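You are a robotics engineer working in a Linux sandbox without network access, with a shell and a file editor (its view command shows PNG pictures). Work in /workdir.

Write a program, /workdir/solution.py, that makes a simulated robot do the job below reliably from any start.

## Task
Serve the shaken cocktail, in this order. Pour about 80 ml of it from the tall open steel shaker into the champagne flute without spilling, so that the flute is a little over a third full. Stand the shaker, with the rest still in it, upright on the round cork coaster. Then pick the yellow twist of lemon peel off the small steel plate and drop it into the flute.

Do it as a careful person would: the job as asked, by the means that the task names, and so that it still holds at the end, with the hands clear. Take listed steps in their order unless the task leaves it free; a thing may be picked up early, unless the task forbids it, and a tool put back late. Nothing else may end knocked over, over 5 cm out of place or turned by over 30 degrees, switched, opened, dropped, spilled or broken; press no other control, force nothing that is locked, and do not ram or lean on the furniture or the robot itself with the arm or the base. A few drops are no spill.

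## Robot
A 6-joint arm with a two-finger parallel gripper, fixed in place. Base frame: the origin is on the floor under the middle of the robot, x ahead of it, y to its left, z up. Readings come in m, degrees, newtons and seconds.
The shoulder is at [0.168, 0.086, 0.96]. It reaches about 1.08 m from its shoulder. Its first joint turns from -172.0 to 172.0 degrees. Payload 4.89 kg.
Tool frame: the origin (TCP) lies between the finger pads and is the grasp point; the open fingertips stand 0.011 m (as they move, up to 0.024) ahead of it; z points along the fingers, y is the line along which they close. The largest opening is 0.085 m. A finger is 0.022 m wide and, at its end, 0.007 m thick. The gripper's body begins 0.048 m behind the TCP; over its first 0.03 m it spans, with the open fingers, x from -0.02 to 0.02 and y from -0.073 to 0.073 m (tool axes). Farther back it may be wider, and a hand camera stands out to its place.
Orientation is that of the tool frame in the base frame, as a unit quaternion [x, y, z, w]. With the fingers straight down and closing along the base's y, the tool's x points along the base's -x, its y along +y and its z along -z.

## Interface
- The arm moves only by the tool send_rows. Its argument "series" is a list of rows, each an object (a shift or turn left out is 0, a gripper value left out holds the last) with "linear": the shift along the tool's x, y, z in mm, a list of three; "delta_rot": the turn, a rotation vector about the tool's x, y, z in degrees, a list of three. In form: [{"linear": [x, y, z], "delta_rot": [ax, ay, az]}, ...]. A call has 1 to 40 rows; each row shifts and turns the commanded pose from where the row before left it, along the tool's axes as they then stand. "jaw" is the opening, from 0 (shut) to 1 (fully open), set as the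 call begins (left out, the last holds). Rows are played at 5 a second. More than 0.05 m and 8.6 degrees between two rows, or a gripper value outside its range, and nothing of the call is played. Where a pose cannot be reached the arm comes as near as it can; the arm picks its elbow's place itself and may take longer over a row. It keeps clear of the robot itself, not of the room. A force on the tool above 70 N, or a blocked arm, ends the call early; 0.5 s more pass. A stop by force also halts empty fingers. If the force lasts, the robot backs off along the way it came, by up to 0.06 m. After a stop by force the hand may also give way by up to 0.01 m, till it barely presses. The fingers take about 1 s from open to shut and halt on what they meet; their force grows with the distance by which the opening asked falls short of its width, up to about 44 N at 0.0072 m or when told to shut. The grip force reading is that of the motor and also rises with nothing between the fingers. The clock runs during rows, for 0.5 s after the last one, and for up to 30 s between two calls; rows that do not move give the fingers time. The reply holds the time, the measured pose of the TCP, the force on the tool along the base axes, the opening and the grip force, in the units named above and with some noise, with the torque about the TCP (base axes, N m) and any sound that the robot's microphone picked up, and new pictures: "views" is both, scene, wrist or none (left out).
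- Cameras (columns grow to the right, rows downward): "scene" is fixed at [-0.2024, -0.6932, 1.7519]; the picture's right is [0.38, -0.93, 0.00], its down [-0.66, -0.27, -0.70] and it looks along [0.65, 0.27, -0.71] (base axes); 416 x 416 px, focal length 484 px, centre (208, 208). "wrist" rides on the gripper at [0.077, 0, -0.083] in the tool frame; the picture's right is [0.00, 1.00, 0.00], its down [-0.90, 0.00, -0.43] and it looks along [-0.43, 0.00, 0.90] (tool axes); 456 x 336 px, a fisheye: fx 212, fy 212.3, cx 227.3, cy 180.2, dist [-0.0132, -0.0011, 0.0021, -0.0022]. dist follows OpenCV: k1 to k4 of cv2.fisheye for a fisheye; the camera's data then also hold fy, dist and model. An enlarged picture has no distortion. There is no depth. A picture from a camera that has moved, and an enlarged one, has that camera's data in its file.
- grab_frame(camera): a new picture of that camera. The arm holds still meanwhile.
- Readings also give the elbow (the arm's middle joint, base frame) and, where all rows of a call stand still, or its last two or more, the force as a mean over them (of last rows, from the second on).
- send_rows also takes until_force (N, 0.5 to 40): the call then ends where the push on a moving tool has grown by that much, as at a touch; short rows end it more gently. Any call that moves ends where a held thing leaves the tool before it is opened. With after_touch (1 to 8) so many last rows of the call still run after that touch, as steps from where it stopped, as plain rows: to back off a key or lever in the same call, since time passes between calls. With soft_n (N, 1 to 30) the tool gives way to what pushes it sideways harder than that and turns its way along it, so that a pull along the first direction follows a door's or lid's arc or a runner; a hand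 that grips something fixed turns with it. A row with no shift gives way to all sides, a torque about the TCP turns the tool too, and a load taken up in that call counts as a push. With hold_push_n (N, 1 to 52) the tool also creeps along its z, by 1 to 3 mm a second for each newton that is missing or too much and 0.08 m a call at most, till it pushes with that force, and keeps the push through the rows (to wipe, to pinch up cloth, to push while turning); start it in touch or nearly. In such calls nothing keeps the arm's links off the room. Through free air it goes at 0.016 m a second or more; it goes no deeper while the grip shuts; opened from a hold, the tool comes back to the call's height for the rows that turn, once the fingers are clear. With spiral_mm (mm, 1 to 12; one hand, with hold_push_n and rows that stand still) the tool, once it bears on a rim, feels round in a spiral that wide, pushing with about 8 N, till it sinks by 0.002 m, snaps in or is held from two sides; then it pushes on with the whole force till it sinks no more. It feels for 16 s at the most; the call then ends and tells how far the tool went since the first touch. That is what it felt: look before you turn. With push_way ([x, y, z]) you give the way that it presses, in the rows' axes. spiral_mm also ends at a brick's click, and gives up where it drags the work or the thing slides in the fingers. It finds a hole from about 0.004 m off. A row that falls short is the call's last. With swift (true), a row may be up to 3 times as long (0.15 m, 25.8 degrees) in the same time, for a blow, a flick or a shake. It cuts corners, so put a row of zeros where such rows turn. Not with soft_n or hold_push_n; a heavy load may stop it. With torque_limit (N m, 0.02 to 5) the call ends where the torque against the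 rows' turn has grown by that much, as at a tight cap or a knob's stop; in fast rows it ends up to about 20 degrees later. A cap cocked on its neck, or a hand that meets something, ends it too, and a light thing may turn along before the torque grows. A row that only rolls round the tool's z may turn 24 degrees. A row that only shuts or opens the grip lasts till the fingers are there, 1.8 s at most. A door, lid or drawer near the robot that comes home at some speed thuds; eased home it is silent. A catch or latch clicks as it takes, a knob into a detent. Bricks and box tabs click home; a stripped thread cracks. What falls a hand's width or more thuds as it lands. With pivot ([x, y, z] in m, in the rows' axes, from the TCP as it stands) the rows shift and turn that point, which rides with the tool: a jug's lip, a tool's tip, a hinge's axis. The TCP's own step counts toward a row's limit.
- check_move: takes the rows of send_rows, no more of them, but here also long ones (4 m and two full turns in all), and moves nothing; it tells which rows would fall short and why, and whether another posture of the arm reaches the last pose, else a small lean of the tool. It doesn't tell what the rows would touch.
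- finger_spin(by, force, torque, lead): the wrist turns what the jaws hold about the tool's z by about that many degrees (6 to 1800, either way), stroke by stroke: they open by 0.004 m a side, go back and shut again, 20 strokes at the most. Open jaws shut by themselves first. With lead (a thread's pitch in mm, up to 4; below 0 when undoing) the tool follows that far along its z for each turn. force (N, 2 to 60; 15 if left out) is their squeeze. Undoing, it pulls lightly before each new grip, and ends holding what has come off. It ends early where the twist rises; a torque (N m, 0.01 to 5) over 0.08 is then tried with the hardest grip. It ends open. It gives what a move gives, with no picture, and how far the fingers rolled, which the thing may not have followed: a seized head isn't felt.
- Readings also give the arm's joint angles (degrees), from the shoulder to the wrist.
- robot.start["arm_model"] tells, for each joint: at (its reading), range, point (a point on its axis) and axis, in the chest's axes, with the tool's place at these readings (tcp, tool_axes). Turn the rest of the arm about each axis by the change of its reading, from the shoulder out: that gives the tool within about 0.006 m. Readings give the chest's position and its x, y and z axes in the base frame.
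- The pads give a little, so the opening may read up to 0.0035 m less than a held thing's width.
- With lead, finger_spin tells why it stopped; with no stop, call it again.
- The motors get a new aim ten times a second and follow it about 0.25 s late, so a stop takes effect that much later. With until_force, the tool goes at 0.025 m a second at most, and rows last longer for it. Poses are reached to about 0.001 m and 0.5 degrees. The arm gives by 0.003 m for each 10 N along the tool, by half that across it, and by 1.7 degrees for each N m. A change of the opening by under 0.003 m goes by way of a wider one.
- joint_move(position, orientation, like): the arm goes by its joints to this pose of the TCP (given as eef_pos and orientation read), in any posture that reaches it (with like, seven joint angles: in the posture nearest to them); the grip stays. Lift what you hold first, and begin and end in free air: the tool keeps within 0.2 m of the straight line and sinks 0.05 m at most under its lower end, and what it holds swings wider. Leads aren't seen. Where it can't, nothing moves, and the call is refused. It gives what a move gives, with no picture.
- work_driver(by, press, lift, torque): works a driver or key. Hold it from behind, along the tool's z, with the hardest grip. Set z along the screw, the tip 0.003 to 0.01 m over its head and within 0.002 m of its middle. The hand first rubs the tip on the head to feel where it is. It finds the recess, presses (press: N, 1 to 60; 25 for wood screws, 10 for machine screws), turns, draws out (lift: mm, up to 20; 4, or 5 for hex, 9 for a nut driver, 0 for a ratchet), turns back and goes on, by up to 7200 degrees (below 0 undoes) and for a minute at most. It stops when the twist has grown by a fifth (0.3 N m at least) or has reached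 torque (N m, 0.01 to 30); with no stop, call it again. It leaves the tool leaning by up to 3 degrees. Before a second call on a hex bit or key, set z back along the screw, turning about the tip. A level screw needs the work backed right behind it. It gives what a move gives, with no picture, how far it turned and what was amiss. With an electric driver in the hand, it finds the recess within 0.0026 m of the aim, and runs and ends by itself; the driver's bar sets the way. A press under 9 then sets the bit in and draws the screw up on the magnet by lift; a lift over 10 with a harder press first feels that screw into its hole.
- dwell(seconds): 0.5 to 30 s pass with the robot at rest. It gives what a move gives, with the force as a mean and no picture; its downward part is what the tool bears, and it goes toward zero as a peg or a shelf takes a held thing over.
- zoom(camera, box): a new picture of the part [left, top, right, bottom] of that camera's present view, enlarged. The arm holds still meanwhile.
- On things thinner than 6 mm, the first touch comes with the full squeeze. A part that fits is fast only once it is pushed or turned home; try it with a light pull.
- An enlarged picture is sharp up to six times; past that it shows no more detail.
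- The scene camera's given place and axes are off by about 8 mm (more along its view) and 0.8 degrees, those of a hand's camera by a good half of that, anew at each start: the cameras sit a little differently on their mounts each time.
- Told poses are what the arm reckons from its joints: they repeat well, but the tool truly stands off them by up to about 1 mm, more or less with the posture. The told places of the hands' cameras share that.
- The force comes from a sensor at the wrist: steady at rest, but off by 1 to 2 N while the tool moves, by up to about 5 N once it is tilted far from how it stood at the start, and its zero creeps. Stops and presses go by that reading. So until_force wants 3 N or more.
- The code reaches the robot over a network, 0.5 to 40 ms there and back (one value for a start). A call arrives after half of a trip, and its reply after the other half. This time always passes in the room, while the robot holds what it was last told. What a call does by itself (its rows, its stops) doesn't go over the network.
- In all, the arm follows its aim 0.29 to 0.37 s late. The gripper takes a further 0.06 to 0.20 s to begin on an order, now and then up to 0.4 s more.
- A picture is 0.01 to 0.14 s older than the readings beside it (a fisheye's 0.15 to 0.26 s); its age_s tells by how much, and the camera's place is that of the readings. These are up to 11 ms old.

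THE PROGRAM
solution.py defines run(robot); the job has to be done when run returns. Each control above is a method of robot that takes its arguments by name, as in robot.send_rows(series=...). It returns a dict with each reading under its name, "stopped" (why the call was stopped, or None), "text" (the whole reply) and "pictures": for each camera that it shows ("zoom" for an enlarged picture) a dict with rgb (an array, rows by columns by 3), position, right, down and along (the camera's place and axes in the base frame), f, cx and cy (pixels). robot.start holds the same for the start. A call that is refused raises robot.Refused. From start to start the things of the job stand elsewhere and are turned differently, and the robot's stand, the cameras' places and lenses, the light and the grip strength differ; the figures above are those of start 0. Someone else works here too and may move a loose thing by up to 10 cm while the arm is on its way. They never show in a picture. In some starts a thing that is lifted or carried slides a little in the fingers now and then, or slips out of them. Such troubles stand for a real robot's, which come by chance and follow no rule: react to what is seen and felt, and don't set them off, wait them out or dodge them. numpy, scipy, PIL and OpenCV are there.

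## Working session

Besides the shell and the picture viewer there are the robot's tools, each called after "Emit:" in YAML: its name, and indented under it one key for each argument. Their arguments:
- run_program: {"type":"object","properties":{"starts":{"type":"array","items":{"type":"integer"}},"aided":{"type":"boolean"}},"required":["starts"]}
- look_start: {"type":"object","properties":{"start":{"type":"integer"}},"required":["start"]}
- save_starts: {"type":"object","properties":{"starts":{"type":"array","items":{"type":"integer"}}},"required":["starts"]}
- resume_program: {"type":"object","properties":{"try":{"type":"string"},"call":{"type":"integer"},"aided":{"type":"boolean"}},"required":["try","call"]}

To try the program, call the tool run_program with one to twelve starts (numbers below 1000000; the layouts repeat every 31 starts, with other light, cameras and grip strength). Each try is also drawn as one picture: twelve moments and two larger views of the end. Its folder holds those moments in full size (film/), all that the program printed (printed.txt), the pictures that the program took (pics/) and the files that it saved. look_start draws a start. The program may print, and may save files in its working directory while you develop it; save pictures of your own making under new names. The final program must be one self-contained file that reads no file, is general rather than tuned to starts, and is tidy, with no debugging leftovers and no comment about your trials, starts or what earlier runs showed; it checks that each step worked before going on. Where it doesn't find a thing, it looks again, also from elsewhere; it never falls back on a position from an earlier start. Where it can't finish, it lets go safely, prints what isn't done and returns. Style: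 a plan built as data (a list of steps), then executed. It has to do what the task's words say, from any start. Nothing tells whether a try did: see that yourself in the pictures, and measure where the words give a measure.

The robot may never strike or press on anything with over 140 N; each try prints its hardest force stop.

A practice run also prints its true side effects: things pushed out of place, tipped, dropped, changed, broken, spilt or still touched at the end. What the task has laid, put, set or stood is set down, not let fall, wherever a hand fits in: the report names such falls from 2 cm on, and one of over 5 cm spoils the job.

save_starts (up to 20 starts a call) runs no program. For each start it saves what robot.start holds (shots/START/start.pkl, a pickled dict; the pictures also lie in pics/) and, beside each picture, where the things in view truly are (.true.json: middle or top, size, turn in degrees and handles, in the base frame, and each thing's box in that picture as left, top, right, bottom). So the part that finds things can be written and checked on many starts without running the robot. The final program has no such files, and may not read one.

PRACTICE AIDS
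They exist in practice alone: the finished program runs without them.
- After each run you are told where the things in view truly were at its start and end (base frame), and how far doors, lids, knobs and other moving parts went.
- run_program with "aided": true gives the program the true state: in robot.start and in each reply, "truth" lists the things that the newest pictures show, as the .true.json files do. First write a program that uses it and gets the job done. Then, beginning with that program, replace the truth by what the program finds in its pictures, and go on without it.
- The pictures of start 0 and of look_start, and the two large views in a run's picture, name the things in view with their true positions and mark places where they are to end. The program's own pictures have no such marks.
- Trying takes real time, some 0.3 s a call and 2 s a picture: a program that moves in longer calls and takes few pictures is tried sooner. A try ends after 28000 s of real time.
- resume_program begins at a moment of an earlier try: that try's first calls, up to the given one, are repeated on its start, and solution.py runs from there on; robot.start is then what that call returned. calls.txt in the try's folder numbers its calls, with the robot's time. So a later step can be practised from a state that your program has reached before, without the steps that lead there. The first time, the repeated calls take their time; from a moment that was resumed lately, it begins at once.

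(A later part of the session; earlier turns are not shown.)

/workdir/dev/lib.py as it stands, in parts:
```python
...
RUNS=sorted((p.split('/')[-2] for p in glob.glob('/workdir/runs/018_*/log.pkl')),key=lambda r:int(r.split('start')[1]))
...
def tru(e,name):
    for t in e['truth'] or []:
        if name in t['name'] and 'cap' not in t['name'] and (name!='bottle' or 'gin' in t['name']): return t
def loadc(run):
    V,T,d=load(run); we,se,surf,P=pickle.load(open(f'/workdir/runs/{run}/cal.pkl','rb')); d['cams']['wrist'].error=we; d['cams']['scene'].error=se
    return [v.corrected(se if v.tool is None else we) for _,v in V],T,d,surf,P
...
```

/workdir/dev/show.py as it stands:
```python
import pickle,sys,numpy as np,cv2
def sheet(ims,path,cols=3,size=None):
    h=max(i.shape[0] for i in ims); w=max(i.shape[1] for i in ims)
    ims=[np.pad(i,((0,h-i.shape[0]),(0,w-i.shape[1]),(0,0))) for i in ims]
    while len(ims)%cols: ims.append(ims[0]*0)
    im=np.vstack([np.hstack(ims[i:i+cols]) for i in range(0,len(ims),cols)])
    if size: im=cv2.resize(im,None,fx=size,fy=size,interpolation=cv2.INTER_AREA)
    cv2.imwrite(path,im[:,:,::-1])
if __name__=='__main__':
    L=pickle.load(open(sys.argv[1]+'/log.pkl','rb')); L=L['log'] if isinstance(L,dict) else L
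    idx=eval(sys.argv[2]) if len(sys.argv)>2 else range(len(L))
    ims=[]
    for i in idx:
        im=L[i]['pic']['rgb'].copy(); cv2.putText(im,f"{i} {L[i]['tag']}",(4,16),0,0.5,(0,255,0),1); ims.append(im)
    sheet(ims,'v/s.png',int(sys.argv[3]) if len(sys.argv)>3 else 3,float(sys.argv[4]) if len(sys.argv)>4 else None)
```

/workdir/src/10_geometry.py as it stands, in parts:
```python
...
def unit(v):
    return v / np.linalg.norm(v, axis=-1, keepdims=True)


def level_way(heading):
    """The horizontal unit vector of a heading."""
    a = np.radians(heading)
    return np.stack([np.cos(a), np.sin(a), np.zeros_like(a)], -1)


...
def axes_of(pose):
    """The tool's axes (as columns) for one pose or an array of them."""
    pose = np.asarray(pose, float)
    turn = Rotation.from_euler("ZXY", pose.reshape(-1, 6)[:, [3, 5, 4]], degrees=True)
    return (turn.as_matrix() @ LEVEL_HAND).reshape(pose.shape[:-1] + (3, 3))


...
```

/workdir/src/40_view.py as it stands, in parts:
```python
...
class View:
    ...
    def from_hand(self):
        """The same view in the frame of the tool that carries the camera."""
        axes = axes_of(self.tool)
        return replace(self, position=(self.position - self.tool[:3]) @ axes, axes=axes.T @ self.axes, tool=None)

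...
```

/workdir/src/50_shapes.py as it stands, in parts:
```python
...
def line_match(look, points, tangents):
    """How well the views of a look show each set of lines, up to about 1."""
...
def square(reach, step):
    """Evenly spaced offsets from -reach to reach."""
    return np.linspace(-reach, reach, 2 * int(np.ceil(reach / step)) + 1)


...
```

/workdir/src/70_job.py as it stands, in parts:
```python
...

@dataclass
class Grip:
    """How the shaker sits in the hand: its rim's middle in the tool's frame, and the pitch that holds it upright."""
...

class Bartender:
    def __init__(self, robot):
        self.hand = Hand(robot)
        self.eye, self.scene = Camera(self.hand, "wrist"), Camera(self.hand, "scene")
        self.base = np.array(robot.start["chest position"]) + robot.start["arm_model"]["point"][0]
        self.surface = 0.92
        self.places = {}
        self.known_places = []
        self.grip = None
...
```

View /workdir/v/s1.png

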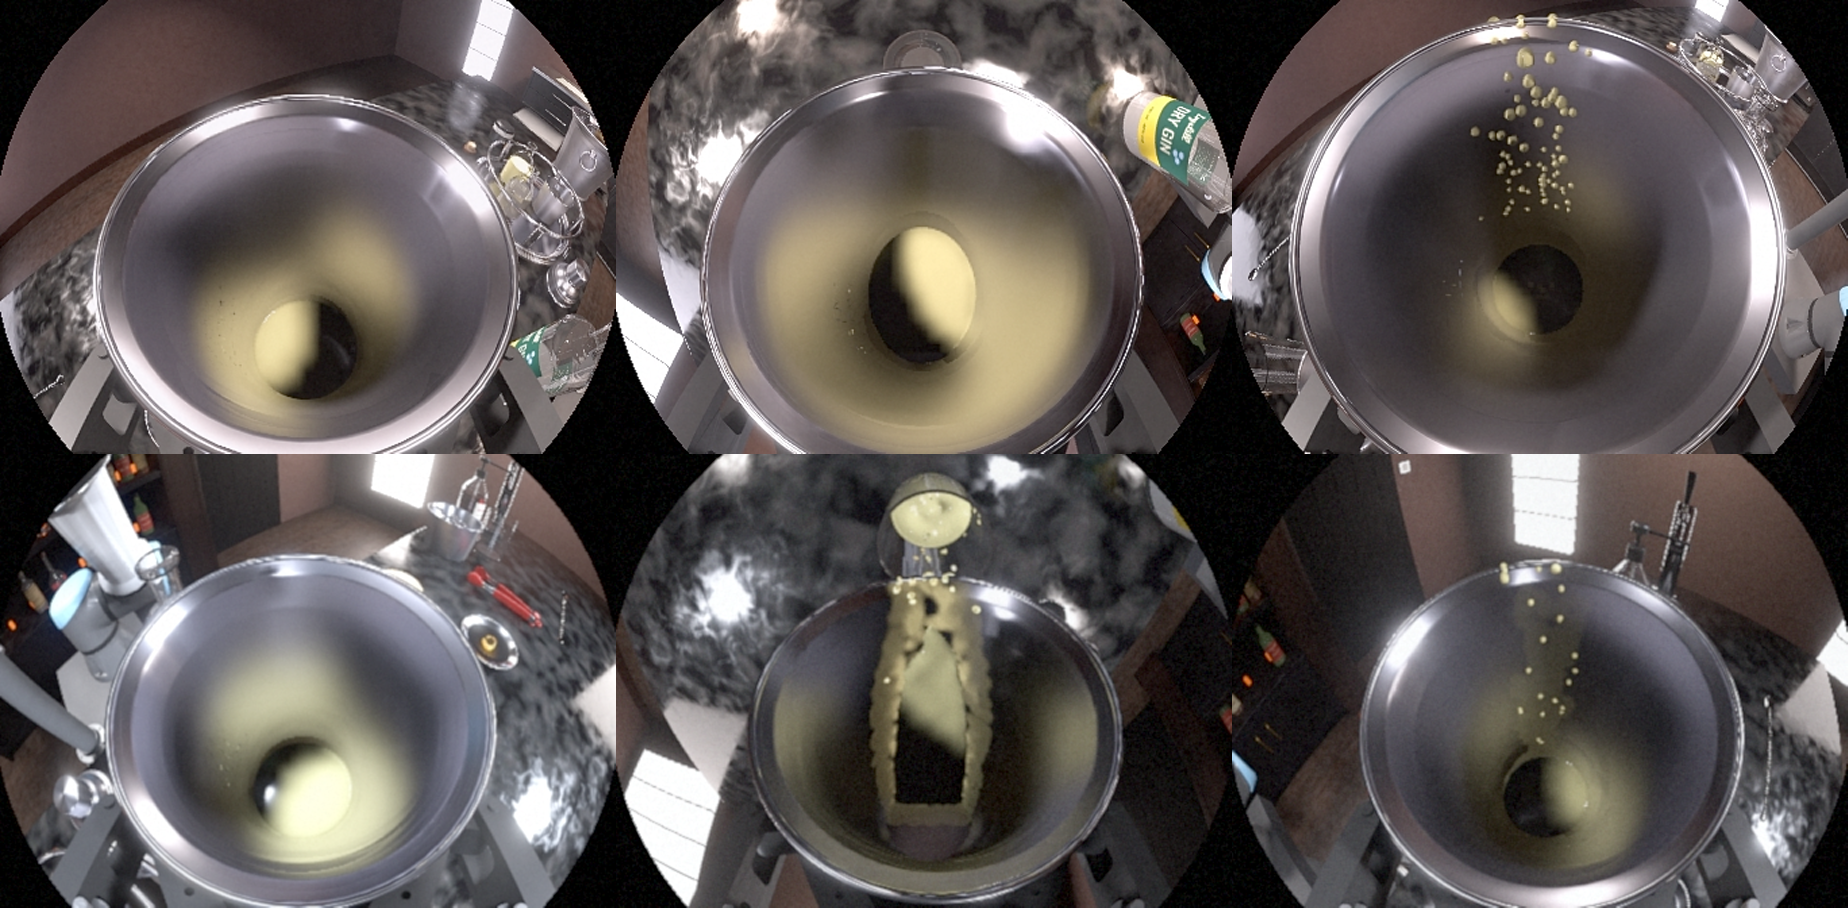

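View /workdir/v/s.png

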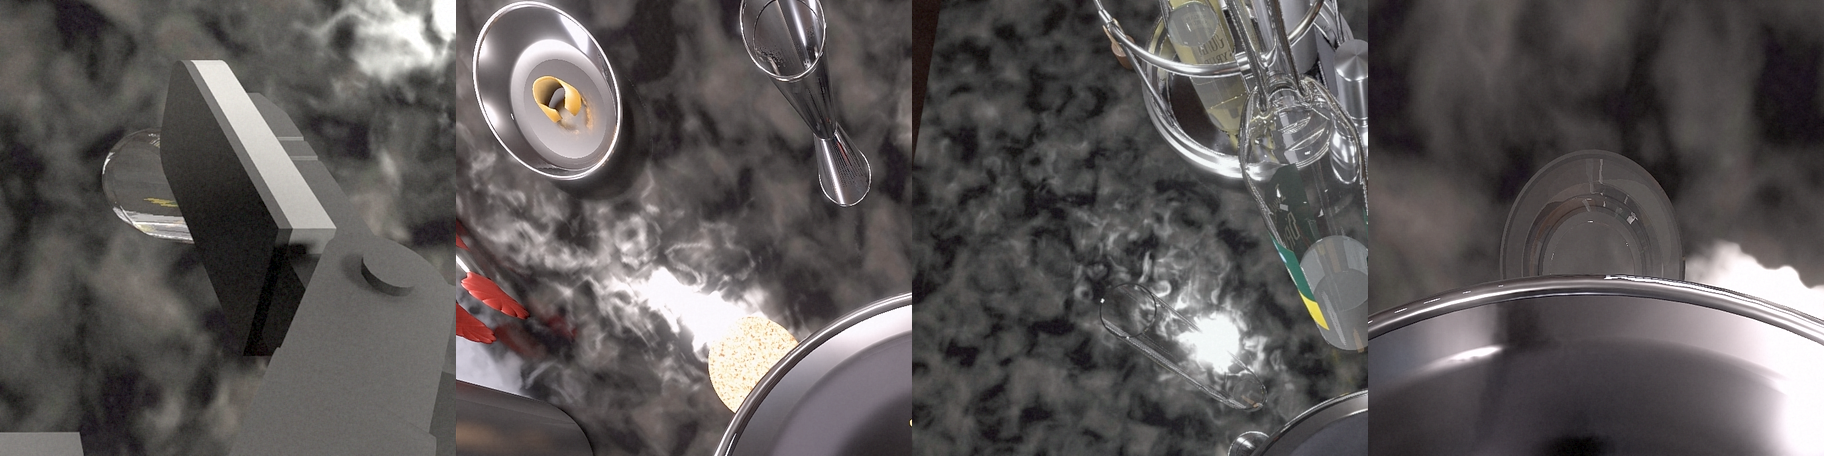

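```bash
cd /workdir && cat > src/60_grip.py <<'EOF'
# ---------------------------------------------------------------- the shaker in the hand

BEAD_RADIUS, BEAD_THICKNESS, BEAD_HEIGHT = 0.0458, 0.0024, 0.1748       # of the shaker's rolled rim


def axis_in_hand(upright):
    """The way that is up in the tool's frame when the hand has this pitch."""
    return level_way(upright)[..., [0, 2, 1]] * [1, 1, -1]


@dataclass
class Grip:
    """How the shaker sits in the hand: its rim's middle in the tool's frame, and the pitch that holds it upright."""
    rim: np.ndarray
    upright: float

    @property
    def lip(self):
        return self.rim + BEAD_RADIUS * axis_in_hand(self.upright - 90)

    def at_height(self, height):
        return self.rim + (height - BEAD_HEIGHT) * axis_in_hand(self.upright)

    @property
    def depth(self):
        """How far beyond the TCP the shaker's axis passes."""
        return self.rim[2] + self.rim[0] * np.tan(np.radians(self.upright))

    @property
    def load(self):
        return np.array([[*self.at_height(h), r] for h, r in [(0.02, 0.04), (0.065, 0.04), (0.11, 0.043), (0.16, 0.05)]])

    def seen_in(self, view):
        """The grip that a picture of the hand camera shows, sought round this one, and its match."""
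        view = view.from_hand()

        def match(grips, count):
            angle = np.linspace(0, 2 * np.pi, count, endpoint=False)[:, None]
            ahead, aside = axis_in_hand(grips[:, 3:] - 90), np.array([0, 1, 0])
            ring = grips[:, None, :3] + BEAD_RADIUS * (np.cos(angle) * ahead + np.sin(angle) * aside)
            tangents = np.cos(angle) * aside - np.sin(angle) * ahead
            across = BEAD_THICKNESS / 2 * unit(np.cross(tangents, ring - view.position))
            return np.mean([line_match([view], ring + side * across, tangents) for side in (-1, 1)], 0)

        def around(grips, reaches, steps):
            offsets = itertools.product(*[square(reach, step) for reach, step in zip(reaches, steps)])
            return (grips[:, None] + np.array(list(offsets))).reshape(-1, 4)

        grips = around(np.array([[self.rim[0], 0, self.rim[2], self.upright + 3]]), (0.016, 0, 0.016, 15), (0.0008, 1, 0.0008, 2.5))
        grips = around(grips[np.argsort(-match(grips, 36))[:12]], (0.0006, 0.0006, 0.0006, 1.5), (0.0003, 0.0006, 0.0003, 0.5))
        grips = around(grips[np.argsort(-match(grips, 72))[:6]], (0.0002, 0.0003, 0.0002, 0.5), (0.0001, 0.0003, 0.0001, 0.25))
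        scores = match(grips, 120)
        best = grips[scores.argmax()]
        return Grip(best[:3], best[3]), scores.max()
EOF
python3 - <<'EOF'
p='/workdir/src/70_job.py'; s=open(p).read()
i=s.index('@dataclass\nclass Grip'); j=s.index('class Bartender'); s=s[:i]+s[j:]
open(p,'w').write(s)
EOF
cat > dev/q16.py <<'EOF'
exec(open('/workdir/dev/lib.py').read())
for run in RUNS[int(sys.argv[1])::2]:
    V,T,d,surf,P=loadc(run); g=None; out=[]; t0=time.time(); n=0
    for i in [19,20,22,32,34]:
        if i>=len(V) or V[i].fisheye is None: continue
        v=V[i]; t=tru(d['log'][i],'shaker'); A=axes_of(v.tool)
        if g is None: g=Grip(A.T@(np.append(T['shaker'],0.92+BEAD_HEIGHT)-v.tool[:3]),v.tool[4])
        g,m=g.seen_in(v); n+=1; c=(np.array(t['centre'])-v.tool[:3])@A; e=(g.at_height(0.088)-c)*1e3
        out.append('%d(%2d) u%.1f tilt %.1f/%d d%.0f e%s'%(i,m*100,g.upright,v.tool[4]-g.upright,t['tilt'],g.depth*1e3,e.round().astype(int)))
    print(run[9:],' | '.join(out),round((time.time()-t0)/n,1))
EOF
export OMP_NUM_THREADS=1; (python3 dev/q16.py 0 > /tmp/a.txt & python3 dev/q16.py 1 > /tmp/b.txt; wait); cat /tmp/a.txt /tmp/b.txt
```

```text
94 19(58) u36.2 tilt -0.2/0 d10 e[1 0 1] | 20(56) u36.2 tilt -0.2/0 d10 e[1 0 1] | 22(50) u36.5 tilt 67.2/67 d9 e[ 0 -1  1] | 32(51) u36.5 tilt 82.4/82 d9 e[0 0 0] | 34(61) u36.7 tilt 0.1/0 d10 e[ 1 -1  1] 1.8
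97 19(52) u26.4 tilt 1.8/1 d1 e[ 0  0 -1] | 20(53) u26.7 tilt 1.5/1 d2 e[0 0 0] | 22(45) u28.7 tilt 67.4/68 d2 e[0 0 1] | 32(46) u28.9 tilt 81.3/82 d3 e[0 0 1] | 34(52) u36.2 tilt -8.2/8 d9 e[ 0 -1  0] 1.5
102 19(48) u32.1 tilt -0.3/0 d6 e[0 0 2] | 20(54) u32.1 tilt -0.1/0 d6 e[0 0 2] | 22(43) u33.6 tilt 66.2/67 d7 e[1 0 2] | 32(46) u31.8 tilt 83.1/82 d5 e[ 0 -1  0] | 34(47) u32.8 tilt -0.0/0 d7 e[-1  0  1] 1.5
105 19(52) u31.3 tilt 0.5/0 d5 e[-1 -1  0] | 20(53) u31.8 tilt 0.3/1 d6 e[0 0 0] | 22(52) u33.8 tilt 66.0/68 d7 e[0 0 1] | 32(45) u32.5 tilt 81.2/82 d6 e[-1  0  1] | 34(51) u32.8 tilt -1.0/0 d5 e[0 0 0] 1.5
110 19(53) u35.5 tilt 0.2/0 d9 e[0 1 1] | 20(52) u36.0 tilt -0.2/0 d10 e[0 0 2] | 22(60) u37.2 tilt 66.7/68 d10 e[0 1 2] | 32(56) u35.7 tilt 82.4/83 d9 e[0 0 0] | 34(49) u36.7 tilt -0.6/1 d10 e[-1  0  2] 1.9
114 19(54) u36.4 tilt -0.5/0 d10 e[0 0 1] | 20(55) u33.9 tilt 2.3/3 d13 e[0 0 1] | 22(53) u47.1 tilt 56.7/57 d22 e[-1  0  1] | 32(49) u51.4 tilt 77.7/83 d25 e[1 1 4] | 34(55) u59.4 tilt -12.5/2 d47 e[7 1 6] 1.7
96 19(45) u31.8 tilt 0.0/0 d5 e[-1  0  1] | 20(50) u32.0 tilt -0.0/0 d5 e[-1  0  1] | 22(50) u32.0 tilt -0.0/0 d5 e[-1  0  1] 1.7
98 19(48) u36.3 tilt -0.2/0 d10 e[-1 -1  1] | 20(52) u36.3 tilt -0.1/0 d10 e[ 0 -1  1] | 22(48) u38.3 tilt 65.6/68 d11 e[0 0 3] | 32(52) u36.8 tilt 81.4/82 d10 e[-1  0  1] | 34(54) u37.6 tilt -1.7/1 d11 e[0 0 2] 1.7
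103 19(51) u35.7 tilt 0.2/0 d10 e[-1  0  1] | 20(52) u35.5 tilt 0.7/0 d9 e[-1  0  1] | 22(57) u41.5 tilt 62.4/63 d15 e[ 1 -1  1] | 32(62) u44.5 tilt 78.4/79 d19 e[0 0 1] | 34(52) u41.7 tilt -0.7/0 d21 e[1 0 3] 1.7
109 19(55) u36.7 tilt -0.8/0 d10 e[0 1 1] | 20(56) u37.0 tilt -0.8/0 d10 e[0 1 3] | 22(58) u41.2 tilt 62.7/63 d16 e[0 0 1] | 32(53) u41.7 tilt 81.4/81 d16 e[0 1 0] | 34(54) u46.0 tilt -4.9/4 d20 e[1 0 1] 1.5
111 19(60) u32.4 tilt -0.5/0 d6 e[-1  0  1] | 20(61) u31.9 tilt 0.2/0 d5 e[-1  0  1] | 22(54) u43.4 tilt 56.5/57 d16 e[-1  0  2] | 32(56) u44.1 tilt 80.8/82 d17 e[0 0 2] | 34(57) u51.9 tilt -8.9/7 d34 e[0 0 1] 1.9
120 19(44) u37.7 tilt -1.8/0 d10 e[0 0 2] | 20(47) u38.2 tilt -2.2/0 d10 e[0 0 3] | 22(50) u36.9 tilt 67.0/68 d9 e[ 0 -1  1] | 32(48) u36.9 tilt 81.1/82 d10 e[0 0 1] | 34(49) u38.4 tilt -2.5/0 d10 e[1 0 2] 1.6
```

```bash
cd /workdir; ls; wc -l src/*; cat src/10_geometry.py src/20_arm.py
```

```text
dev
old
pics
runs
shots
solution.py
src
start0
v
   82 src/10_geometry.py
  146 src/20_arm.py
   84 src/30_hand.py
  142 src/40_view.py
  143 src/50_shapes.py
   63 src/55_chart.py
   54 src/60_grip.py
  181 src/70_job.py
  895 total
"""Serve a shaken cocktail: pour it into the flute, stand the shaker on the coaster, add the twist.

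Lengths are in metres and angles in degrees. A pose of the hand is an array
(x, y, z, heading, pitch, roll): the fingers point along the heading, `pitch` below the
horizontal, with the camera on their upper side.
"""
import itertools
from dataclasses import dataclass, replace

import cv2
import numpy as np
from scipy import ndimage, optimize
from scipy.spatial.transform import Rotation

UP = np.array([0.0, 0.0, 1.0])


class Setback(Exception):
    """A step did not work out; it may be tried again."""


# ---------------------------------------------------------------- geometry

def dot(a, b):
    return (a * b).sum(-1)


def unit(v):
    return v / np.linalg.norm(v, axis=-1, keepdims=True)


def level_way(heading):
    """The horizontal unit vector of a heading."""
    a = np.radians(heading)
    return np.stack([np.cos(a), np.sin(a), np.zeros_like(a)], -1)


def wrap(angle):
    return (angle + 180.0) % 360.0 - 180.0


LEVEL_HAND = np.array([[0.0, 0.0, 1.0], [0.0, -1.0, 0.0], [1.0, 0.0, 0.0]])


def axes_of(pose):
    """The tool's axes (as columns) for one pose or an array of them."""
    pose = np.asarray(pose, float)
    turn = Rotation.from_euler("ZXY", pose.reshape(-1, 6)[:, [3, 5, 4]], degrees=True)
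    return (turn.as_matrix() @ LEVEL_HAND).reshape(pose.shape[:-1] + (3, 3))


def pose_of(position, axes):
    heading, roll, pitch = Rotation.from_matrix(axes @ LEVEL_HAND).as_euler("ZXY", degrees=True)
    return np.array([*position, heading, pitch, roll])


def pose_placing(point, target, heading, pitch, roll=0.0):
    """The pose that brings a point given in the tool's frame to a target in the room."""
    heading, pitch, roll = np.broadcast_arrays(heading, pitch, roll)
    pose = np.stack([0 * heading] * 3 + [heading, pitch, roll], -1).astype(float)
    pose[..., :3] = target - np.einsum("...ij,...j->...i", axes_of(pose), point)
    return pose


def shifted(pose, shift):
    moved = np.array(pose, float)
    moved[..., :3] += shift
    return moved


def raised(pose, height):
    return shifted(pose, np.multiply.outer(height, UP))


def between(corners, count):
    """Poses along the straight legs between corner poses, `count` to a leg."""
    corners = np.asarray(corners, float)
    t = np.arange(count)[:, None] / count
    legs = corners[..., :-1, None, :] + t * np.diff(corners, axis=-2)[..., None, :]
    return np.concatenate([legs.reshape(corners.shape[:-2] + (-1, 6)), corners[..., -1:, :]], -2)


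# ---------------------------------------------------------------- the arm's shape

UPPER_ARM, FOREARM, SIDE_OFFSET, WRIST_OFFSET, HAND_LENGTH = 0.425, 0.392, 0.134, 0.1, 0.242
JOINT_RANGE = np.array([[-165, 165], [-90, 107], [18, 158], [-60, 267], [18, 146], [-170, 170]])
LINK_BALLS = (6, 3, 10, 4, 4, 6)                  # upper arm, elbow, forearm and the three links of the wrist
LINK_RADII = np.repeat([0.056, 0.062, 0.044, 0.045, 0.045, 0.043], LINK_BALLS)
LINK_BERTH = np.repeat([0.025, 0.035, 0.015, 0.015, 0.01, 0.0], LINK_BALLS)       # kept from things in addition
HAND_BALLS = np.array(
    [[0.080, 0, -0.097, 0.024], [0.055, 0, -0.115, 0.015]]
    + [[0, side * y, z, radius] for side in (-1, 1) for y, z, radius in
       [(0.052, -0.065, 0.023), (0.055, -0.040, 0.019), (0.052, -0.018, 0.015), (0.047, 0.002, 0.013)]]
    + [[0, 0, 0.008, 0.015]])
NO_LOAD = np.zeros((0, 4))
NEAR_BASE, FAR_FROM_BASE = 0.30, 0.47
CLUTTER = ((0.12, 0.16, 0.27, 0.36), (-0.06, 0.11, 0.14, 0.34))           # height allowed for, by distance from known places
MAST = [(-0.145, -0.172, 0.037, -1.0), (-0.116, -0.205, 0.12, 0.52)]      # x, y, radius, lower end; from the base


def wrist_offset(swing, pointing):
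    """The arm's outward and leftward directions, and the direction of the link across its wrist."""
    out, left = level_way(swing), level_way(swing + 90)
    return out, left, unit(dot(pointing, out)[..., None] * UP - pointing[..., 2:] * out)


def stance_of(base, pose):
    """Poses as (swing of the arm, reach and height of the forearm's end, heading off the arm, pitch, roll)."""
    pointing = axes_of(pose)[..., 2]
    wrist = pose[..., :3] - HAND_LENGTH * pointing - base
    span = np.maximum(np.hypot(wrist[..., 0], wrist[..., 1]), SIDE_OFFSET)
    swing = np.degrees(np.arctan2(wrist[..., 1], wrist[..., 0]) - np.arcsin(SIDE_OFFSET / span))
    out, _, offset = wrist_offset(swing, pointing)
    knuckle = wrist - WRIST_OFFSET * offset
    return np.stack([swing, dot(knuckle, out), knuckle[..., 2], (pose[..., 3] - swing) % 360,
                     pose[..., 4], pose[..., 5]], -1)


def pose_from(base, stance):
    pose = stance.copy()
    pose[..., 3] += stance[..., 0]
    pointing = axes_of(pose)[..., 2]
    out, left, offset = wrist_offset(stance[..., 0], pointing)
    pose[..., :3] = (base + stance[..., 1:2] * out + stance[..., 2:3] * UP + SIDE_OFFSET * left
                     + WRIST_OFFSET * offset + HAND_LENGTH * pointing)
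    return pose


def posture(base, pose):
    """Joint angles for poses, elbow up, and the centres of the balls that cover the arm's links."""
    axes = axes_of(pose)
    x, z = axes[..., 0], axes[..., 2]
    swing, far, high = np.moveaxis(stance_of(base, pose)[..., :3], -1, 0)
    out, left, offset = wrist_offset(swing, z)
    wrist = pose[..., :3] - HAND_LENGTH * z - base
    lean = np.arctan2(offset[..., 2], dot(offset, out))
    bend = np.arccos(np.clip((far ** 2 + high ** 2 - UPPER_ARM ** 2 - FOREARM ** 2) / (2 * UPPER_ARM * FOREARM), -1, 1))
    lift = np.arctan2(far, high) - np.arctan2(FOREARM * np.sin(bend), UPPER_ARM + FOREARM * np.cos(bend))
    joints = np.degrees(np.stack([
        np.radians(swing), lift, bend, lean + lift + bend, np.arccos(np.clip(dot(z, left), -1, 1)),
        np.arctan2(dot(x, np.cross(offset, z)), -dot(x, offset))], -1))
    elbow = UPPER_ARM * (np.sin(lift)[..., None] * out + np.cos(lift)[..., None] * UP)
    knuckle = far[..., None] * out + high[..., None] * UP
    links = [(0.4 * elbow + 0.138 * left, elbow + 0.138 * left), (elbow + 0.165 * left, elbow + 0.015 * left),
             (elbow + 0.007 * left, knuckle + 0.007 * left), (knuckle - 0.015 * left, knuckle + 0.127 * left),
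             (wrist - 0.115 * offset, wrist), (wrist - 0.02 * z, wrist + 0.15 * z)]
    centres = [a + t * (b - a) for (a, b), count in zip(links, LINK_BALLS) for t in np.linspace(0, 1, count)]
    return joints, base + np.stack(centres, -2)


def cylinder_gap(x, y, beyond_end, radius):
    return np.hypot(np.maximum(np.hypot(x, y) - radius, 0), np.maximum(beyond_end, 0))


@dataclass
class Room:
    """What the arm keeps clear of: the counter, upright cylinders (x, y, radius, top) and what may stand round about."""
    base: np.ndarray
    surface: float
    cylinders: list
    known_places: list
    lowest: float = 0.0                           # over the surface, anywhere

    def margins(self, poses, load=NO_LOAD):
        """For each pose: the gap to the room, and the slack to the robot's own limits and body."""
        poses = np.asarray(poses, float)
        joints, centres = posture(self.base, poses)
        balls = np.vstack([HAND_BALLS, load])
        hand = poses[..., None, :3] + balls[:, :3] @ np.swapaxes(axes_of(poses), -1, -2)
        own = np.linalg.norm(hand[..., :, None, :] - centres[..., None, 2:19:2, :], axis=-1)
        own = (own - balls[:, 3, None] - LINK_RADII[2:19:2]).min((-1, -2)) - 0.003
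        centres, radii = np.concatenate([centres, hand], -2), np.concatenate([LINK_RADII, balls[:, 3]])
        local = centres - self.base
        travel_left = np.minimum(joints - JOINT_RANGE[:, 0], JOINT_RANGE[:, 1] - joints).min(-1)
        slack = np.minimum(own, 0.002 * travel_left)
        slack[..., 1:][np.abs(np.diff(joints, axis=-2)).max(-1) > 90] = -1.0
        x, y, z = np.moveaxis(centres, -1, 0)
        reach = np.hypot(local[..., 0], local[..., 1])
        floor = np.where(reach > NEAR_BASE, self.lowest, -1.0)
        if self.known_places:
            away = np.min([np.hypot(x - place[0], y - place[1]) for place in self.known_places], 0)
            floor = np.maximum(floor, np.where(reach > FAR_FROM_BASE, np.interp(away + radii / 2, *CLUTTER), -1.0))
        gap = z - self.surface - floor
        for cx, cy, radius, top in self.cylinders:
            gap = np.minimum(gap, cylinder_gap(x - cx, y - cy, z - top, radius))
        gap[..., :len(LINK_BERTH)] -= LINK_BERTH
        for cx, cy, radius, end in MAST:
            gap = np.minimum(gap, cylinder_gap(local[..., 0] - cx, local[..., 1] - cy, end - local[..., 2], radius))
        return (gap - radii).min(-1), slack

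    def clearance(self, paths, load=NO_LOAD):
        """The smallest gap along each path of poses; -1 where the arm cannot follow it."""
        gap, slack = self.margins(paths, load)
        return np.where(slack > 0, gap, -1.0).min(-1)

    def route(self, start, goal, load, random):
        """The poses of a short way with room to spare from start to goal, or None."""
        count = 100
        end_gaps, end_slacks = self.margins([[start], [goal]], load)
        best, lowest = None, np.inf
        for spread in (0.0, 0.5, 1.0, 1.0, 1.5, 1.5):
            corners = np.tile(np.array([start, start, start, goal, goal], float), (count, 1, 1))
            ceiling = max(start[2], goal[2]) + random.uniform(-0.05, 0.2, count)
            for i in (1, 3):
                corners[:, i, 2] = np.maximum(corners[:, i, 2], ceiling * (random.random(count) < 0.7))
                corners[:, i, :3] += spread * random.normal(0, 0.02, (count, 3))
            stances = stance_of(self.base, corners)
            stances[:, 1, 0] += spread * random.normal(0, 12, count) * (random.random(count) < 0.3)
            stances[:, 2] = (stances[:, 1] + stances[:, 3]) / 2
            stances[:, 2, :4] += spread * random.normal(0, [8, 0.07, 0.06, 20], (count, 4))
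            if not len(load):
                stances[:, 2, 4] += (90 - stances[:, 2, 4]) * random.uniform(0, 1.5 * min(spread, 1), count)
            stances[:, 1:4, 1] = np.minimum(stances[:, 1:4, 1], np.sqrt(np.maximum(0.8 ** 2 - stances[:, 1:4, 2] ** 2, 0)))
            poses = pose_from(self.base, between(stances, 14))
            gaps, slacks = self.margins(poses, load)
            steps = np.linalg.norm(np.diff(poses, axis=1, prepend=poses[:, :1]) * [1, 1, 1, 0.003, 0.003, 0.003], axis=-1)
            gone = np.cumsum(steps, axis=1)
            eased = 0.1 * np.maximum(np.stack([gone, gone[:, -1:] - gone], -1) - 0.05, 0) - 0.003
            fine = ((gaps >= np.minimum((end_gaps[:, 0] + eased).min(-1), 0.015))
                    & (slacks >= np.minimum((end_slacks[:, 0] + eased).min(-1), 0.0))).all(1)
            cost = np.where(fine, (steps * (1 + 60 * np.exp(-gaps / 0.015))).sum(1), np.inf)
            if cost.min() < lowest:
                best, lowest, gap = poses[cost.argmin()], cost.min(), gaps[cost.argmin()].min()
            if best is not None and gap > min(0.04, end_gaps.min() - 0.005):
                break
        return best
```

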